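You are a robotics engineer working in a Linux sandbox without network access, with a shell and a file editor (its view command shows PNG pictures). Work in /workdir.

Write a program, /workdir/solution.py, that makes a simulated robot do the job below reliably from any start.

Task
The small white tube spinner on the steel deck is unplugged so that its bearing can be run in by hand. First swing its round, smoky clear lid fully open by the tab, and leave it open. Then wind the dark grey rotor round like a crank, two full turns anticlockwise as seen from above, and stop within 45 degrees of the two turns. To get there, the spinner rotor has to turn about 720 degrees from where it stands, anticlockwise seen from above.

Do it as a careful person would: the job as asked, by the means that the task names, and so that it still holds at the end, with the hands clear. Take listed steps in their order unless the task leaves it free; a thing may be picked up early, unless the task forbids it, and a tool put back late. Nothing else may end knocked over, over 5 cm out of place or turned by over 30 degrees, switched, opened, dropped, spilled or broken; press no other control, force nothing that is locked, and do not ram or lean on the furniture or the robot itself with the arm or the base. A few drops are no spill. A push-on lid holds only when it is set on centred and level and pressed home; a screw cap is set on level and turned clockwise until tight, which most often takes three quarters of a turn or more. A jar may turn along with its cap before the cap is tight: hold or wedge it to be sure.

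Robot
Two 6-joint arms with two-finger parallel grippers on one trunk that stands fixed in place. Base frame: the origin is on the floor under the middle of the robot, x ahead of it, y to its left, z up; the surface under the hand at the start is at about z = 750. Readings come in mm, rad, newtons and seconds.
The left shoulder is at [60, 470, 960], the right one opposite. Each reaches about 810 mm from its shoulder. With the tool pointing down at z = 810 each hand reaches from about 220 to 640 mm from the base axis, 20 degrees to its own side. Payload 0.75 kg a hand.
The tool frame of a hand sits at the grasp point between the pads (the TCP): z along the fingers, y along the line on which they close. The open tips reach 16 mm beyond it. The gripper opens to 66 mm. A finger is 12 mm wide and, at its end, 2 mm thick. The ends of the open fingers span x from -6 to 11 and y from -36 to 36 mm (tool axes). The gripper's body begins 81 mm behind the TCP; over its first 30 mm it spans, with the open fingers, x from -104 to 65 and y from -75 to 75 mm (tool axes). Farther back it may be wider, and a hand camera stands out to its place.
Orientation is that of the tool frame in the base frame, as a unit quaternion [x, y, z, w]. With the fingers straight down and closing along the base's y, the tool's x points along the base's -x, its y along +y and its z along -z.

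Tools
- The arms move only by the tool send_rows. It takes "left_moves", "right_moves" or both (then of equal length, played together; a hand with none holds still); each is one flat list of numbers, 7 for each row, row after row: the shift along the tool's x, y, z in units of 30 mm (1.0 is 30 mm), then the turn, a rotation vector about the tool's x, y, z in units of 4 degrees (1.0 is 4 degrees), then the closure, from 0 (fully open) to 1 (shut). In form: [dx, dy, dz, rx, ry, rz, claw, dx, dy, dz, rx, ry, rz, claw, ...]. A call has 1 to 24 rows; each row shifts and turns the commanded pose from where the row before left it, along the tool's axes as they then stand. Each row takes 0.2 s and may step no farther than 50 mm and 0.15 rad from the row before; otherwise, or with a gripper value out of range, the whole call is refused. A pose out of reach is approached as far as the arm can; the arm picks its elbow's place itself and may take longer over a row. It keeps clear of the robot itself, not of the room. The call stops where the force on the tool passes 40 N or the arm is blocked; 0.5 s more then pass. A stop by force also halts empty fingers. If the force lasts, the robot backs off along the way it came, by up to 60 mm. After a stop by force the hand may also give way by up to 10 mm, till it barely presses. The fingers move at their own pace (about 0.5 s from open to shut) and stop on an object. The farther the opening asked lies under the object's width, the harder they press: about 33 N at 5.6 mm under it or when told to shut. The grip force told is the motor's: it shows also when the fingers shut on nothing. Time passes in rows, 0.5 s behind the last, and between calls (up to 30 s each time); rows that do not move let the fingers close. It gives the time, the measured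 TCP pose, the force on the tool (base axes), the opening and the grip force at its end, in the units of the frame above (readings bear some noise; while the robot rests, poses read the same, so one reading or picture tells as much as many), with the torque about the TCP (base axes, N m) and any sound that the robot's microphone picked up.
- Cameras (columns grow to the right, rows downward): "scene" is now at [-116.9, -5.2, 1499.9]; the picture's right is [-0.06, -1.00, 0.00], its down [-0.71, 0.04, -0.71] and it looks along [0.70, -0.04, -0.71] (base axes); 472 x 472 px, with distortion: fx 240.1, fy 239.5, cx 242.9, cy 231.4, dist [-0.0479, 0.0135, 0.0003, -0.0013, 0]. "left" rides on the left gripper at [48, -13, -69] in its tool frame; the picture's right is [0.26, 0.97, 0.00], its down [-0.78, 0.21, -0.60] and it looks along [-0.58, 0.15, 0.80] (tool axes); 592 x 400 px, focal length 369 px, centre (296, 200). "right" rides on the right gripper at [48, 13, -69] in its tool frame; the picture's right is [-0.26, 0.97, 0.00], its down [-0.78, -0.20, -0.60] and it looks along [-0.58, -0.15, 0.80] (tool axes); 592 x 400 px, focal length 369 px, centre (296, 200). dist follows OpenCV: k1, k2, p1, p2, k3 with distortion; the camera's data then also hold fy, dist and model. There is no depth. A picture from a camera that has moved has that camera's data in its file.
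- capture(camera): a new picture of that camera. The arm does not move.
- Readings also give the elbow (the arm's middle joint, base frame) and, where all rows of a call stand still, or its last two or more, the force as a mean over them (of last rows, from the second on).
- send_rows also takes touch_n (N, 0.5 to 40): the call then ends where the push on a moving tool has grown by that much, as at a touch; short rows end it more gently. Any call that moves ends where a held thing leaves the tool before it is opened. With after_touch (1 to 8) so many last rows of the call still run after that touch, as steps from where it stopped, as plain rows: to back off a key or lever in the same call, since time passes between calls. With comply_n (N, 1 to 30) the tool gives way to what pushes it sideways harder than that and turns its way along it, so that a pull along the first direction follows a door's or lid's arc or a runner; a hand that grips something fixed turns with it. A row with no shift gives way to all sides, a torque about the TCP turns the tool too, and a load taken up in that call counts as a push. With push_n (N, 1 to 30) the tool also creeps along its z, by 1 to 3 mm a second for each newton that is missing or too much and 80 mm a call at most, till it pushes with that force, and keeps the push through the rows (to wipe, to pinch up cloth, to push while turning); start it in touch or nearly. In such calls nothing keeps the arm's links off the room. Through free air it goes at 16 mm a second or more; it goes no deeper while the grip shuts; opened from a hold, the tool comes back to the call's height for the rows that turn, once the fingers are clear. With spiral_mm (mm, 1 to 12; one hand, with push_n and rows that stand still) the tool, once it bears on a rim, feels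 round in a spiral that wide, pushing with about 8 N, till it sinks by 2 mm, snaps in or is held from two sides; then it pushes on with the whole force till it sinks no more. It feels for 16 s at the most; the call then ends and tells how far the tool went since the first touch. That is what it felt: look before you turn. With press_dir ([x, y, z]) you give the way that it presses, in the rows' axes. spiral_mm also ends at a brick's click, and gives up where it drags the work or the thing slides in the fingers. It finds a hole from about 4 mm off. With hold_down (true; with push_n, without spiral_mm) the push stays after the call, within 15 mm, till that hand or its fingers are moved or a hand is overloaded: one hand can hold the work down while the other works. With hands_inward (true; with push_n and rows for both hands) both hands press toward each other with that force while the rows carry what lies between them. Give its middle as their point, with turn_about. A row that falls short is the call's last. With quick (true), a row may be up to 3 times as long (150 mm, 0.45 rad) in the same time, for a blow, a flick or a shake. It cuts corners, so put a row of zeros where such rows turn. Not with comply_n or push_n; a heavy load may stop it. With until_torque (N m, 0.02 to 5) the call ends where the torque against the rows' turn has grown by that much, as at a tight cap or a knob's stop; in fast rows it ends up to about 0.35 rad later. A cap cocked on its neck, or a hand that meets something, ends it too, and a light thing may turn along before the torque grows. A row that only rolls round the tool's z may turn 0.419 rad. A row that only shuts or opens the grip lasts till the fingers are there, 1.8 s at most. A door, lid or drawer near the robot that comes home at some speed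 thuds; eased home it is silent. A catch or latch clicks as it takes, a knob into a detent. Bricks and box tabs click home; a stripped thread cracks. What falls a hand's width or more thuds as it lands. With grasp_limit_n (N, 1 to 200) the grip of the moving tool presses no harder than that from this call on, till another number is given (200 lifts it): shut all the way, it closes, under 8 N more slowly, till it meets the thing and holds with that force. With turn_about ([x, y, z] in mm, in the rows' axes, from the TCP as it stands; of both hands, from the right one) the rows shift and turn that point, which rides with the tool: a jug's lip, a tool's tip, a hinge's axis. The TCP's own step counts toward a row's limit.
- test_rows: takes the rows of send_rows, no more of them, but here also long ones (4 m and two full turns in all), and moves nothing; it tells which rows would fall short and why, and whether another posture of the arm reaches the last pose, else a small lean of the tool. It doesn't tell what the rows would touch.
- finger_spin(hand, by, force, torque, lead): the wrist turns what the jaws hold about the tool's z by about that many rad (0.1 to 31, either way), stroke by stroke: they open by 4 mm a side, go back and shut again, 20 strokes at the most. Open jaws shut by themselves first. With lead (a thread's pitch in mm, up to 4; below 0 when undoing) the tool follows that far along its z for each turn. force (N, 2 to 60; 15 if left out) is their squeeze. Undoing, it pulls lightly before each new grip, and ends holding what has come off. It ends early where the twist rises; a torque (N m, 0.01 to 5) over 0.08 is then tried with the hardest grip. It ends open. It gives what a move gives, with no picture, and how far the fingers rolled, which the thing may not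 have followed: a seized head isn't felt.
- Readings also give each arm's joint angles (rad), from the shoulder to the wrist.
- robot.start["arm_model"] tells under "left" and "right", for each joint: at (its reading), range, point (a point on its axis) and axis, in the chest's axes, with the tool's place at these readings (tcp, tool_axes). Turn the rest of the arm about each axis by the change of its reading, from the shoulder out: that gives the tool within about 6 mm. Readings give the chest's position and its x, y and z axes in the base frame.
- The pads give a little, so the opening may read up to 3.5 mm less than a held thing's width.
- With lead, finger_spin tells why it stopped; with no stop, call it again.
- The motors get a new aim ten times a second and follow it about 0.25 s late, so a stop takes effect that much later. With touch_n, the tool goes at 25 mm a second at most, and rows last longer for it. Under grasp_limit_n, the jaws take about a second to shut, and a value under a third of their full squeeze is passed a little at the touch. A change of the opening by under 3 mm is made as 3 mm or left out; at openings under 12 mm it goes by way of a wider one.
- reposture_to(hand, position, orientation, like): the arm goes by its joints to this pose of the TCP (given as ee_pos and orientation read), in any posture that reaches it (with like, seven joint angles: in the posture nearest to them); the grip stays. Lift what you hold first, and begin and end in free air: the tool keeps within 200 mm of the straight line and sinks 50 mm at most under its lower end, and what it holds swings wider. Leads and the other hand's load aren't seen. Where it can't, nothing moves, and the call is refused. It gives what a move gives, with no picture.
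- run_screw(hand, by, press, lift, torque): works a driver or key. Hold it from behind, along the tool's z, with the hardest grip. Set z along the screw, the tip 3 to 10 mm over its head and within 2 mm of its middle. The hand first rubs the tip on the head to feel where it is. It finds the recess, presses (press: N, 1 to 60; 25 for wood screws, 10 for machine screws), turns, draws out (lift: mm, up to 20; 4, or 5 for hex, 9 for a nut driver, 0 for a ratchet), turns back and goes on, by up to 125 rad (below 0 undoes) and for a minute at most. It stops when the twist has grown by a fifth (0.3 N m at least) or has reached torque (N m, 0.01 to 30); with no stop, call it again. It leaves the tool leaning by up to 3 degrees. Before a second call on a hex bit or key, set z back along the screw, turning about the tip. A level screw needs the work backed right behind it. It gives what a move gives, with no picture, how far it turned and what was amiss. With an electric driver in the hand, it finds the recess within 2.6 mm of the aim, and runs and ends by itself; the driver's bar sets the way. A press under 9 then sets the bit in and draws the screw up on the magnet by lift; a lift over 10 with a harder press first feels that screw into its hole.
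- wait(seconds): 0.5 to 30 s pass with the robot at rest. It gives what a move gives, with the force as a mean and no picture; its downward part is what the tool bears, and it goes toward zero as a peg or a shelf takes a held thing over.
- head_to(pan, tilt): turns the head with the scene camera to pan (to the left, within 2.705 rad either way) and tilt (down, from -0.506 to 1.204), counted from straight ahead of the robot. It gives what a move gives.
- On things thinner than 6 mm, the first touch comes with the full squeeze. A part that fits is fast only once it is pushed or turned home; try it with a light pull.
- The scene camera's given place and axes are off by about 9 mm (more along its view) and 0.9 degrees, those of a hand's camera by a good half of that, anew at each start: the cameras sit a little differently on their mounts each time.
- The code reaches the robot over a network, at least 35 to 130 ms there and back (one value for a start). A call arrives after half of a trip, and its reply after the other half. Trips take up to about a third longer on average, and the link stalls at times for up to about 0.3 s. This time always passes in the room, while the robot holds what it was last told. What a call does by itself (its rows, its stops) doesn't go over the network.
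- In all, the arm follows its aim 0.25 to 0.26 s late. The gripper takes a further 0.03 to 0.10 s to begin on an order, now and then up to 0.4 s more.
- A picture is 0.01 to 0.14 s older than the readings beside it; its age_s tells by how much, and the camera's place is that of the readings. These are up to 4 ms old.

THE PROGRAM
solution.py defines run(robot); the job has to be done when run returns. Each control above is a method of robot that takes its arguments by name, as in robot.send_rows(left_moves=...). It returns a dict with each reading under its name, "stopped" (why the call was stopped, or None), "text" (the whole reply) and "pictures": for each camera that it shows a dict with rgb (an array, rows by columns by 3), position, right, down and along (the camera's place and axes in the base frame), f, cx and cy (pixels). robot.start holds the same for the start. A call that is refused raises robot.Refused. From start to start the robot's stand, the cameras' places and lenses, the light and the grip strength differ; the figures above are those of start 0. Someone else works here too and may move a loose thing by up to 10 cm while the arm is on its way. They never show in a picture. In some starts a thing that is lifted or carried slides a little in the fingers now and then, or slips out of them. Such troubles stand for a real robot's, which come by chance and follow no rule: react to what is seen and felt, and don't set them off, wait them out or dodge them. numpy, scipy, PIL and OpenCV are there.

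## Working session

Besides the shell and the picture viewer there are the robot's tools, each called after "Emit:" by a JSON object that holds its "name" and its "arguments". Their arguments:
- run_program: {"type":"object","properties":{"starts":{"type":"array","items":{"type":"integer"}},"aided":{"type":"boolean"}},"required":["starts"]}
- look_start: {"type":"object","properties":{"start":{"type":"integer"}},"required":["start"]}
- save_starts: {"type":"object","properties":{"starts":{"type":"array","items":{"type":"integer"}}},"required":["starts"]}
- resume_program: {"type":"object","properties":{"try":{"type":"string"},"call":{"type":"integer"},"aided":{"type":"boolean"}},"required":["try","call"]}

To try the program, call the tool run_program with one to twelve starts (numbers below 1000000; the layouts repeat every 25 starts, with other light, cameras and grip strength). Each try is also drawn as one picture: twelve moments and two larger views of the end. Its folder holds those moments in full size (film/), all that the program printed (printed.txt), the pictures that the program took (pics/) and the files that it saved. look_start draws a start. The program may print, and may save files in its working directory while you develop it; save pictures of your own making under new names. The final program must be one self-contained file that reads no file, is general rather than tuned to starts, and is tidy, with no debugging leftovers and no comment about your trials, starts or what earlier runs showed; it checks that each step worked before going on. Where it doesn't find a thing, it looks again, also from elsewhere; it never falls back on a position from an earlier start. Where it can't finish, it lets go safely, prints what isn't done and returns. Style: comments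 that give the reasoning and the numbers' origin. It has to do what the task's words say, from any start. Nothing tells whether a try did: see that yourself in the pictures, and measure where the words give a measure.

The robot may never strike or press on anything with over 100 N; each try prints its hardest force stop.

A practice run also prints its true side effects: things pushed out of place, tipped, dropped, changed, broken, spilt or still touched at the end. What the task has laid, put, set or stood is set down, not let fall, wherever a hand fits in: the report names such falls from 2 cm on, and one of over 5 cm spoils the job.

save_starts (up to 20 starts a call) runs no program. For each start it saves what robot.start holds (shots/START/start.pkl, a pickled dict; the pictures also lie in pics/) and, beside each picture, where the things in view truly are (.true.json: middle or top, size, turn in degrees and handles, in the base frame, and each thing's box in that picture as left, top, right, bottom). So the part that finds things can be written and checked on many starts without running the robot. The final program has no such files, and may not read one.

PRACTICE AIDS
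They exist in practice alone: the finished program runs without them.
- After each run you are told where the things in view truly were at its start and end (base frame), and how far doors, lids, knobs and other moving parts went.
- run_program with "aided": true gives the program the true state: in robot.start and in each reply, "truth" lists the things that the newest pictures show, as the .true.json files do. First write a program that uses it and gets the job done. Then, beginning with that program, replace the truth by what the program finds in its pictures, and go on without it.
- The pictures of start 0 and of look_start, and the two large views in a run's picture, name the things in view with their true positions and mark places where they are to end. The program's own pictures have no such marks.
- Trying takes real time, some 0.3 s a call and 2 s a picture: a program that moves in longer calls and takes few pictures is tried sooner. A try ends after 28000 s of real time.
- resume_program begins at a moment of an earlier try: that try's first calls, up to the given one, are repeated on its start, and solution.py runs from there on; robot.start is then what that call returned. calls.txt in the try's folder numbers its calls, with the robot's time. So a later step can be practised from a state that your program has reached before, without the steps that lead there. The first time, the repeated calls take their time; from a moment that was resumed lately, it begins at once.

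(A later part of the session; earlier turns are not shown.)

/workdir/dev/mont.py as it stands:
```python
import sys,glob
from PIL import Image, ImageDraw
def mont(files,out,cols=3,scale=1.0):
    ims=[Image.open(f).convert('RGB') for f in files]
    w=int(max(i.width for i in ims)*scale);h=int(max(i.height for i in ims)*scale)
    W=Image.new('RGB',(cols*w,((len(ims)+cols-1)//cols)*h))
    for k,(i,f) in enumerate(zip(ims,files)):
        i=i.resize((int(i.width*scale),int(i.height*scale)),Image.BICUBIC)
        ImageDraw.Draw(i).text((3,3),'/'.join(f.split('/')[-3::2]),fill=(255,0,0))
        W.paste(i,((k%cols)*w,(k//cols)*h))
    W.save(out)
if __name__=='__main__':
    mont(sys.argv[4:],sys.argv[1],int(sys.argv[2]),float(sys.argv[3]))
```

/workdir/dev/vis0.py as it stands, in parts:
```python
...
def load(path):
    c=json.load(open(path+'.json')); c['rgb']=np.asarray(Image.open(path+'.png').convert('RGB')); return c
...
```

```bash
cd /workdir/runs && python3 ../dev/mont.py ../z.png 3 1.0 006_start0/fit_{008,010,012,030,032,047,049,082,091,103,106,109}_*.jpg; python3 ../dev/mont.py ../z2.png 3 1.0 006_start1/fit_{007,009,011,025,027,039,041,074,077,080,086,095}_*.jpg; tail -22 006_start1/log.txt | cut -c1-200
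```

```text
#133 t=160 l err [0.7 1.8 0.1] dq [-2 -3  5 -4 -2  2] way [1 0 0 0 1 0] lead [  5 -36  -1  -5  10   3] F [11.8, -11.5, -6.2] gap 0.0 0.1
finger 630
#134 fit s=0.80 [147  70  88] lid 104.6 rotor 523.9 TRUE lid 104.5 rotor 614.0 at [450.0, 100.0, 812.0] yaw -90.0 tilt 0
   look right frame-true [-0.7  1.  -2.8] moved [ 0.  -0.   0.4] yaw 0.9 skew(base) [ 1.2  0.9 -0. ] tcp [-138.6 -116.   165.3] q [1.1, 0.39, 1.34, -0.12, 1.15, 0.13]
#135 t=161 l err [-0.1  0.4  1.6] dq [ 0 -4 -1  1  3 -2] way [1 1 0 1 1 0] lead [5 1 0 0 8 4] F [-6.6, 7.9, -0.2] gap 0.0 0.0
#136 t=163 l err [ 0.3 -0.1  0.9] dq [ 0 -1 -2  2  4  5] way [1 1 0 1 1 0] lead [ 5  2  2 -1  5  0] F [-12.2, 11.4, -0.2] gap 0.0 0.1
finger 660
#137 fit s=0.79 [140  71  84] lid 104.6 rotor 550.3 TRUE lid 104.6 rotor 640.2 at [450.0, 100.0, 812.0] yaw -90.0 tilt 0
   look right frame-true [-0.9  1.  -3.1] moved [-0.2 -0.  -0.3] yaw 0.9 skew(base) [ 1.2  1.  -0. ] tcp [-138.4 -116.   165.6] q [1.1, 0.39, 1.34, -0.12, 1.15, 0.13]
#138 t=164 l err [ 0.3 -0.5 -0.3] dq [ 0  5 -6  0  5 -3] way [1 1 1 1 1 0] lead [ 5 -1  8 -1  2  2] F [-9.2, 9.6, 0.1] gap 0.0 0.1
#139 t=165 l err [ 0.4 -0.3 -0.5] dq [ 1  2 -1 -4 -1  0] way [1 0 1 1 1 0] lead [  4 -38   9   2   3   2] F [18.6, -16.5, -4.5] gap 0.0 0.2
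finger 690
#140 fit s=0.75 [138  70  79] lid 104.8 rotor 589.8 TRUE lid 104.7 rotor 679.9 at [450.0, 100.0, 812.0] yaw -90.0 tilt 0
   look right frame-true [-0.5  0.9 -3.1] moved [ 0.4 -0.1 -0.1] yaw 1.0 skew(base) [ 1.1  0.9 -0. ] tcp [-138.9 -115.7  165.6] q [1.1, 0.39, 1.34, -0.12, 1.15, 0.13]
#141 t=166 l err [-1.9  1.6 -1.2] dq [ 1 -3  9 -2  1  1] way [1 0 1 1 1 0] lead [  4 -36   2   4   2   1] F [-0.3, -0.2, -6.6] gap 0.0 0.0
#142 t=168 l err [-0.5 -0.7  1.2] dq [ 1 -2 -3  1  3  5] way [1 1 0 1 1 0] lead [ 3  0  4  3 -1 -2] F [-2.7, 1.9, 2.9] gap 0.0 0.1
finger 720
#143 fit s=0.74 [142  70  65] lid 104.9 rotor 622.6 TRUE lid 104.8 rotor 712.3 at [450.0, 100.0, 812.0] yaw -90.0 tilt 0
   look right frame-true [-0.5  0.7 -3.2] moved [ 0.1 -0.2 -0. ] yaw 1.0 skew(base) [ 1.1  0.9 -0. ] tcp [-139.  -115.5  165.7] q [1.1, 0.39, 1.34, -0.12, 1.15, 0.13]
#144 t=170 l err [-1.6  0.9 -4.8] dq [  0   0  17   4 -10   2] way [1 0 0 1 1 1] lead [  3 -36  -8   0   6   6] F [0.7, -0.5, -8.9] gap 0.0 0.1
#145 fit s=0.81 [148  71  83] lid 104.9 rotor 623.2 TRUE lid 104.8 rotor 713.3 at [450.0, 100.0, 812.0] yaw -90.0 tilt 0
   look right frame-true [-0.4  0.9 -3.1] moved [0.1 0.1 0.1] yaw 1.0 skew(base) [ 1.1  0.9 -0. ] tcp [-139.2 -115.6  165.6] q [1.1, 0.39, 1.34, -0.12, 1.15, 0.13]
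```

View /workdir/z.png

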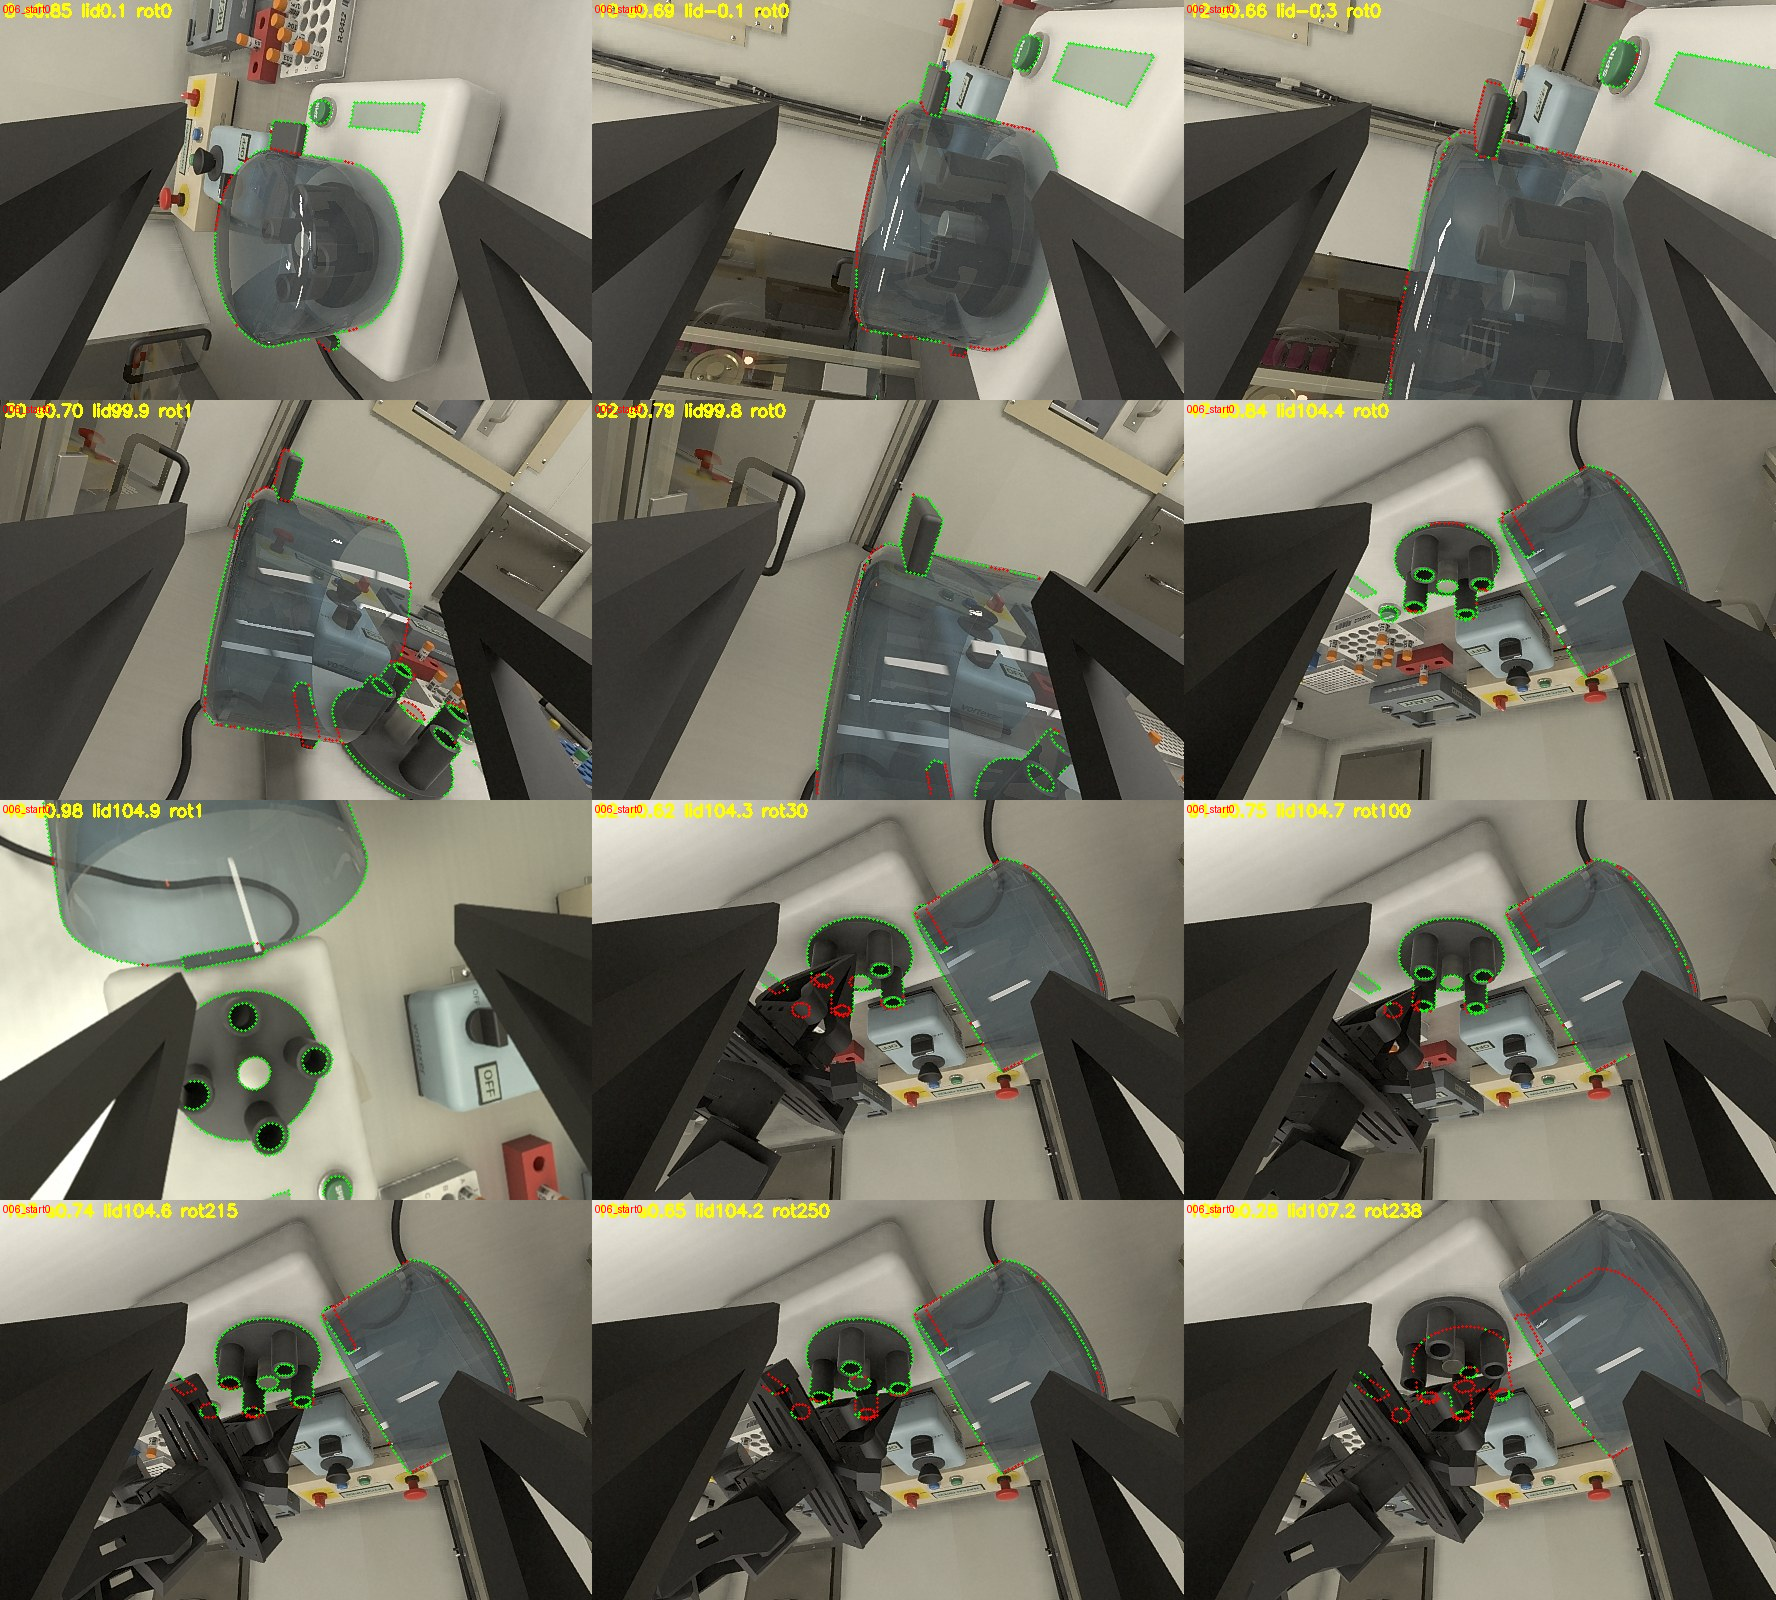

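View /workdir/z2.png

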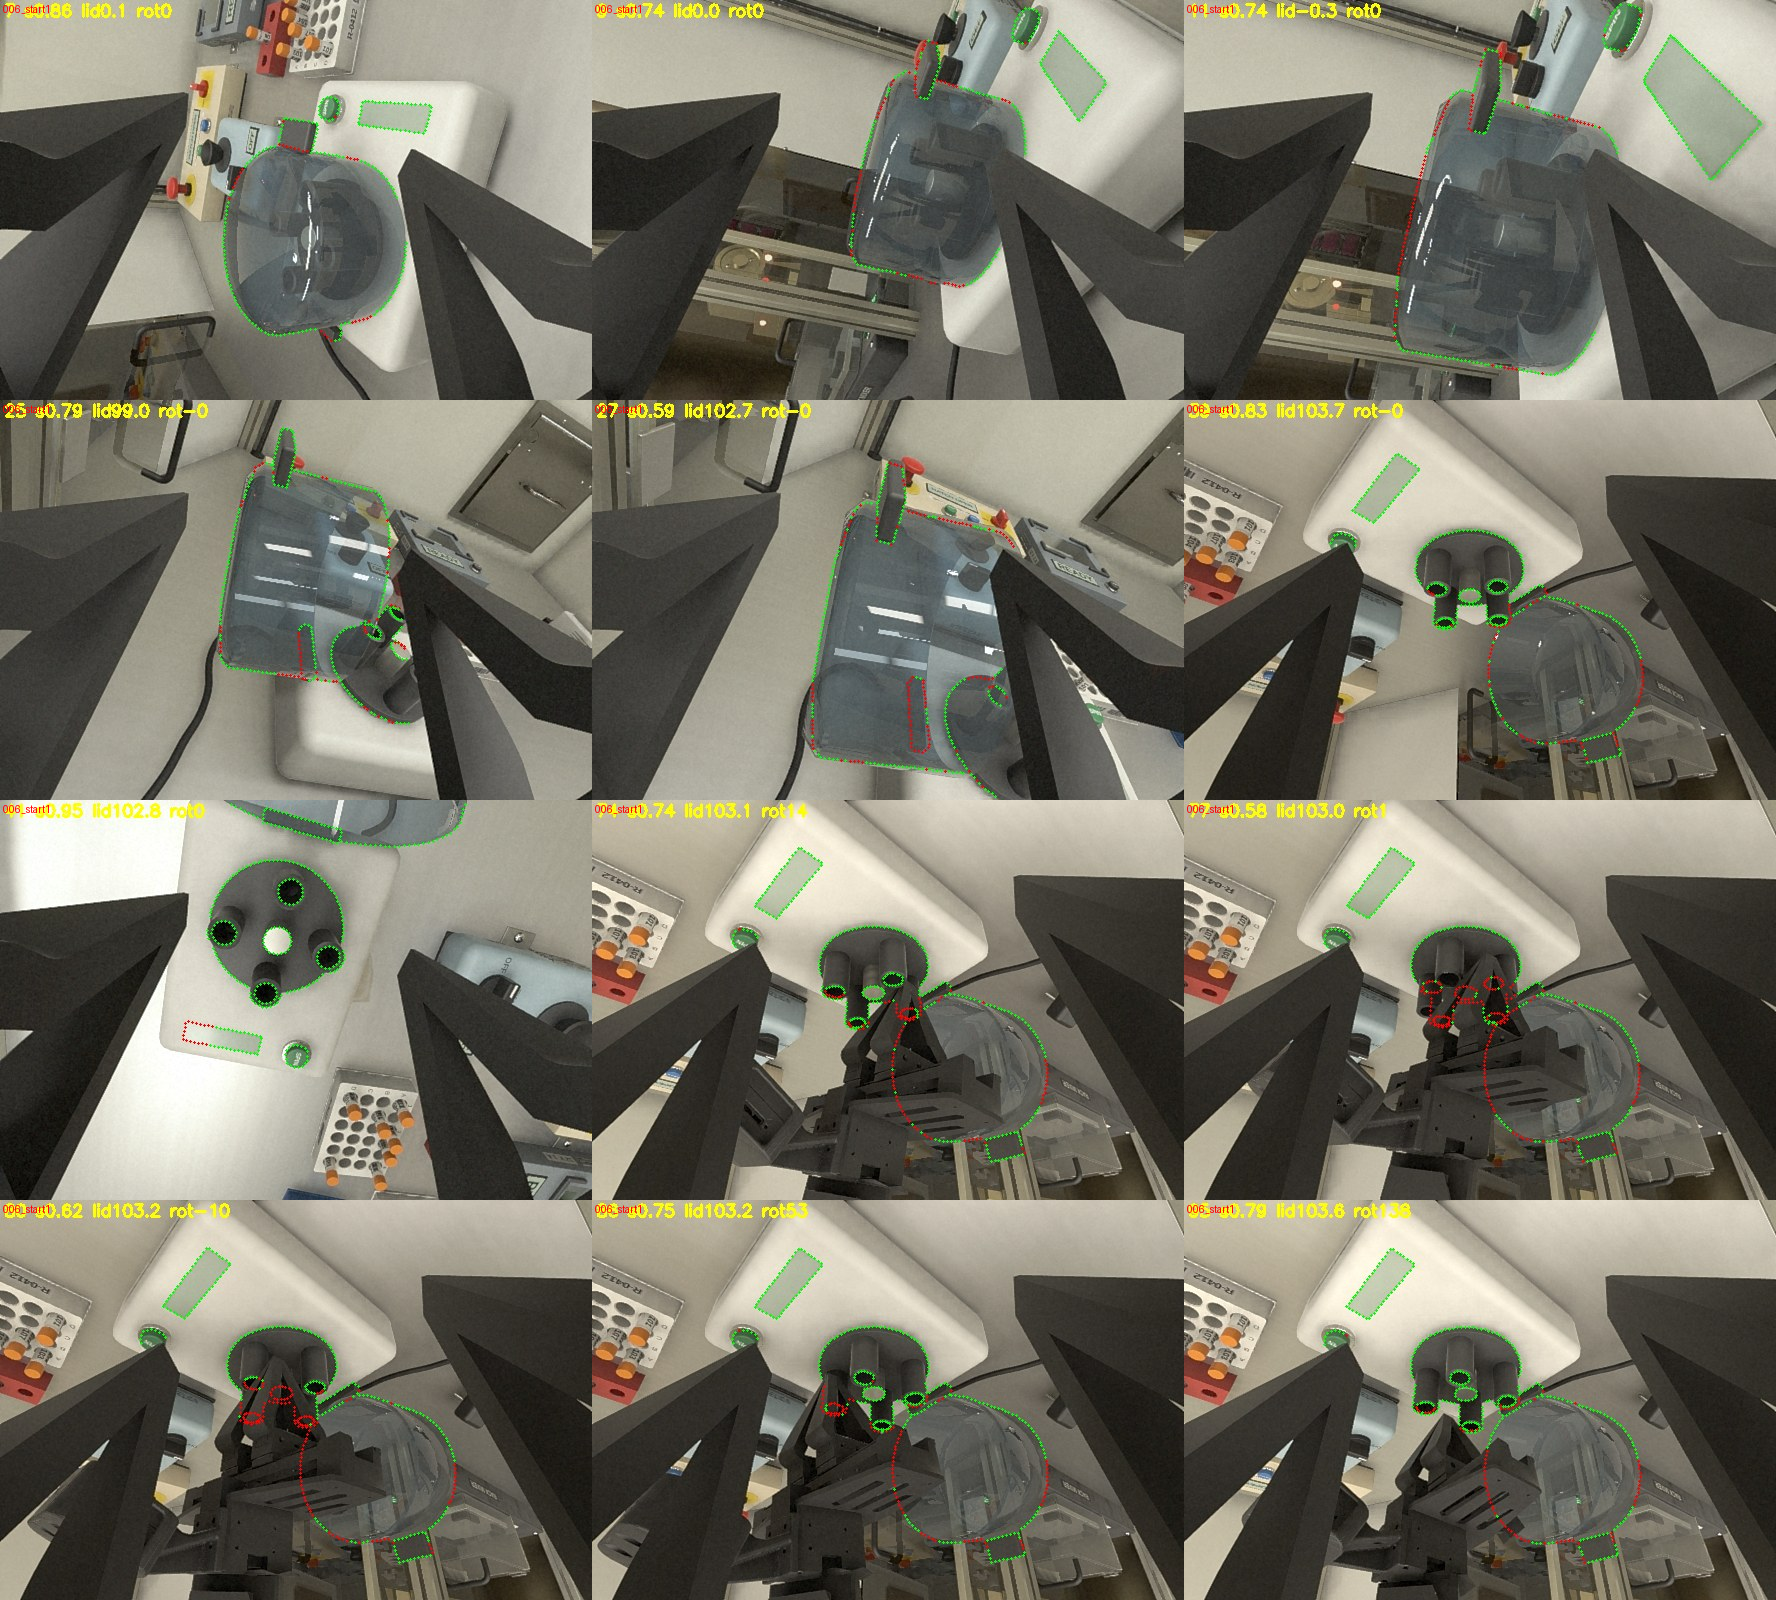

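```bash
cd /workdir/dev && python3 - <<'EOF'
import pickle,numpy as np
from main import *
np.set_printoptions(precision=2,suppress=True,linewidth=200)
S,C,F=pickle.load(open('../runs/006_start0/log.pkl','rb'))
for i in range(94,len(C)):
    n,kw,r=C[i]
    if n=='send_rows':
        R=Rotation.from_quat(r['right_orientation']).as_matrix()
        print(i+1,np.array(r['right_ee_pos'])-[497.5,5.4,812.4],'z',R[:,2],'F',r['right_wrist_force'],'T',r['right_torque'],'Ttool',R.T@r['right_torque'],r['right_finger_gap'])
from PIL import Image
ims=[]
for i in (103,106,109):
    p=C[i-1][2]['pictures']['left']['rgb']; ims.append(cv2.resize(((p[90:330,130:370]/255.)**.45*255).astype('uint8'),None,fx=2.6,fy=2.6,interpolation=cv2.INTER_CUBIC)[::-1,::-1])
Image.fromarray(np.hstack(ims)).save('../z.png')
EOF
```

```text
95 [ 16.  -33.3  43.4] z [ 0.45  0.25 -0.86] F [3.4, 3.7, 6.2] T [-0.29, 0.27, -0.11] Ttool [ 0.29 -0.29  0.03] 0.0
96 [ 21.7 -27.5  42.9] z [ 0.48  0.28 -0.83] F [3.0, 3.7, 5.6] T [-0.32, 0.29, -0.13] Ttool [ 0.32 -0.32  0.04] 0.0
98 [ 28.  -22.3  42. ] z [ 0.5   0.31 -0.81] F [-6.5, -7.6, 5.9] T [-0.35, 0.2, -0.15] Ttool [ 0.23 -0.36  0.01] 0.0
99 [ 33.4 -13.2  45. ] z [ 0.52  0.36 -0.77] F [3.2, 3.2, 6.3] T [-0.32, 0.22, -0.08] Ttool [ 0.26 -0.29 -0.03] 0.0
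101 [36.  -7.1 45.4] z [ 0.53  0.39 -0.75] F [0.5, -0.7, 8.8] T [-0.39, 0.24, -0.04] Ttool [ 0.32 -0.32 -0.08] 0.0
102 [36.8 -0.1 46.2] z [ 0.52  0.43 -0.74] F [3.4, -0.2, 9.5] T [-0.49, 0.29, 0.09] Ttool [ 0.44 -0.32 -0.2 ] 0.0
104 [26.7 11.5 39.2] z [ 0.49  0.47 -0.73] F [3.5, 0.3, 11.7] T [-0.8, 0.18, 0.17] Ttool [ 0.48 -0.53 -0.43] 0.0
105 [26.1 12.5 39.4] z [ 0.47  0.5  -0.73] F [20.8, 14.3, -3.7] T [-1.5, -0.42, 0.21] Ttool [ 0.26 -1.12 -1.07] 0.0
107 [22.5 14.3 39.7] z [ 0.44  0.52 -0.73] F [3.1, -6.1, -8.0] T [-1.61, -1.83, 0.23] Ttool [-0.86 -1.39 -1.82] 0.0
108 [ 5.  27.2 40.7] z [ 0.39  0.54 -0.74] F [4.0, -4.0, -6.2] T [-2.16, -2.38, 0.25] Ttool [-1.01 -1.99 -2.33] 0.0
110 [ 7.1 19.9 46.7] z [ 0.36  0.55 -0.75] F [0.5, -7.1, -4.2] T [-1.87, -2.24, 0.17] Ttool [-1.14 -1.77 -2.03] 0.0
111 [ 5.7 21.1 46.9] z [ 0.36  0.55 -0.75] F [0.1, 0.3, 0.9] T [-0.07, -0.07, 0.07] Ttool [-0.   -0.03 -0.12] 0.0
```

View /workdir/z.png

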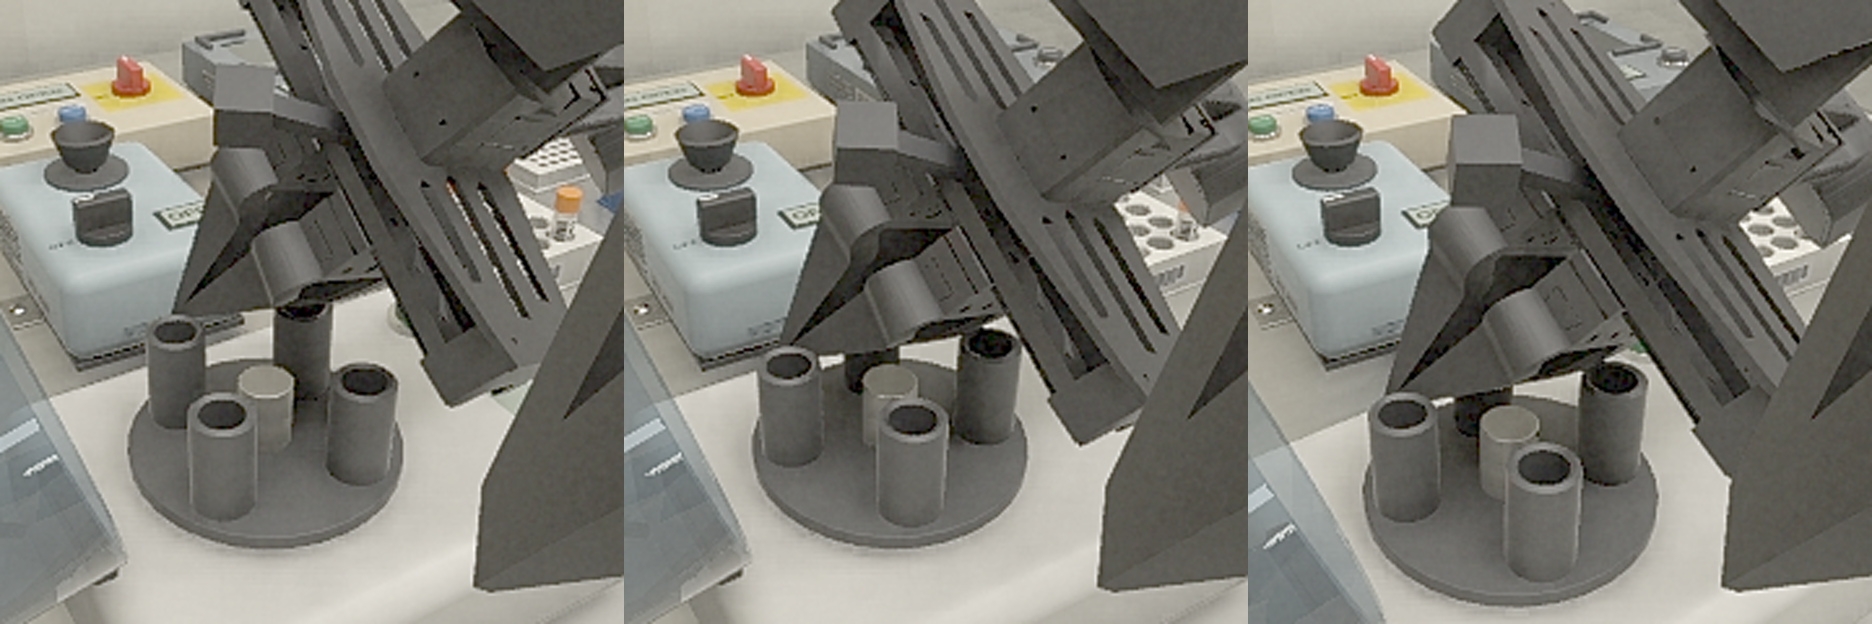

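```bash
cd /workdir/runs/006_start0 && ls film; python3 -c "
from PIL import Image
import glob,numpy as np
f=sorted(glob.glob('film/*'))[-2:]
W=Image.new('RGB',(1800,900))
for i,x in enumerate(f):
    im=Image.open(x).convert('RGB'); print(im.size); im=im.crop((130,120,380,370)).resize((900,900),Image.BICUBIC); im=Image.fromarray(((np.asarray(im)/255.)**.6*255).astype('uint8')); W.paste(im,(900*i,0))
W.save('/workdir/z.png')"; tail -5 calls.txt | cut -c1-300
```

```text
00_0s.png
01_6s.png
02_24s.png
03_34s.png
04_45s.png
05_57s.png
06_74s.png
07_89s.png
08_101s.png
09_112s.png
10_133s.png
11_142s.png
(640, 400)
(640, 400)
107 138.1 s send_rows
108 139.4 s send_rows
109 139.5 s capture
110 140.9 s send_rows
111 141.7 s send_rows
```

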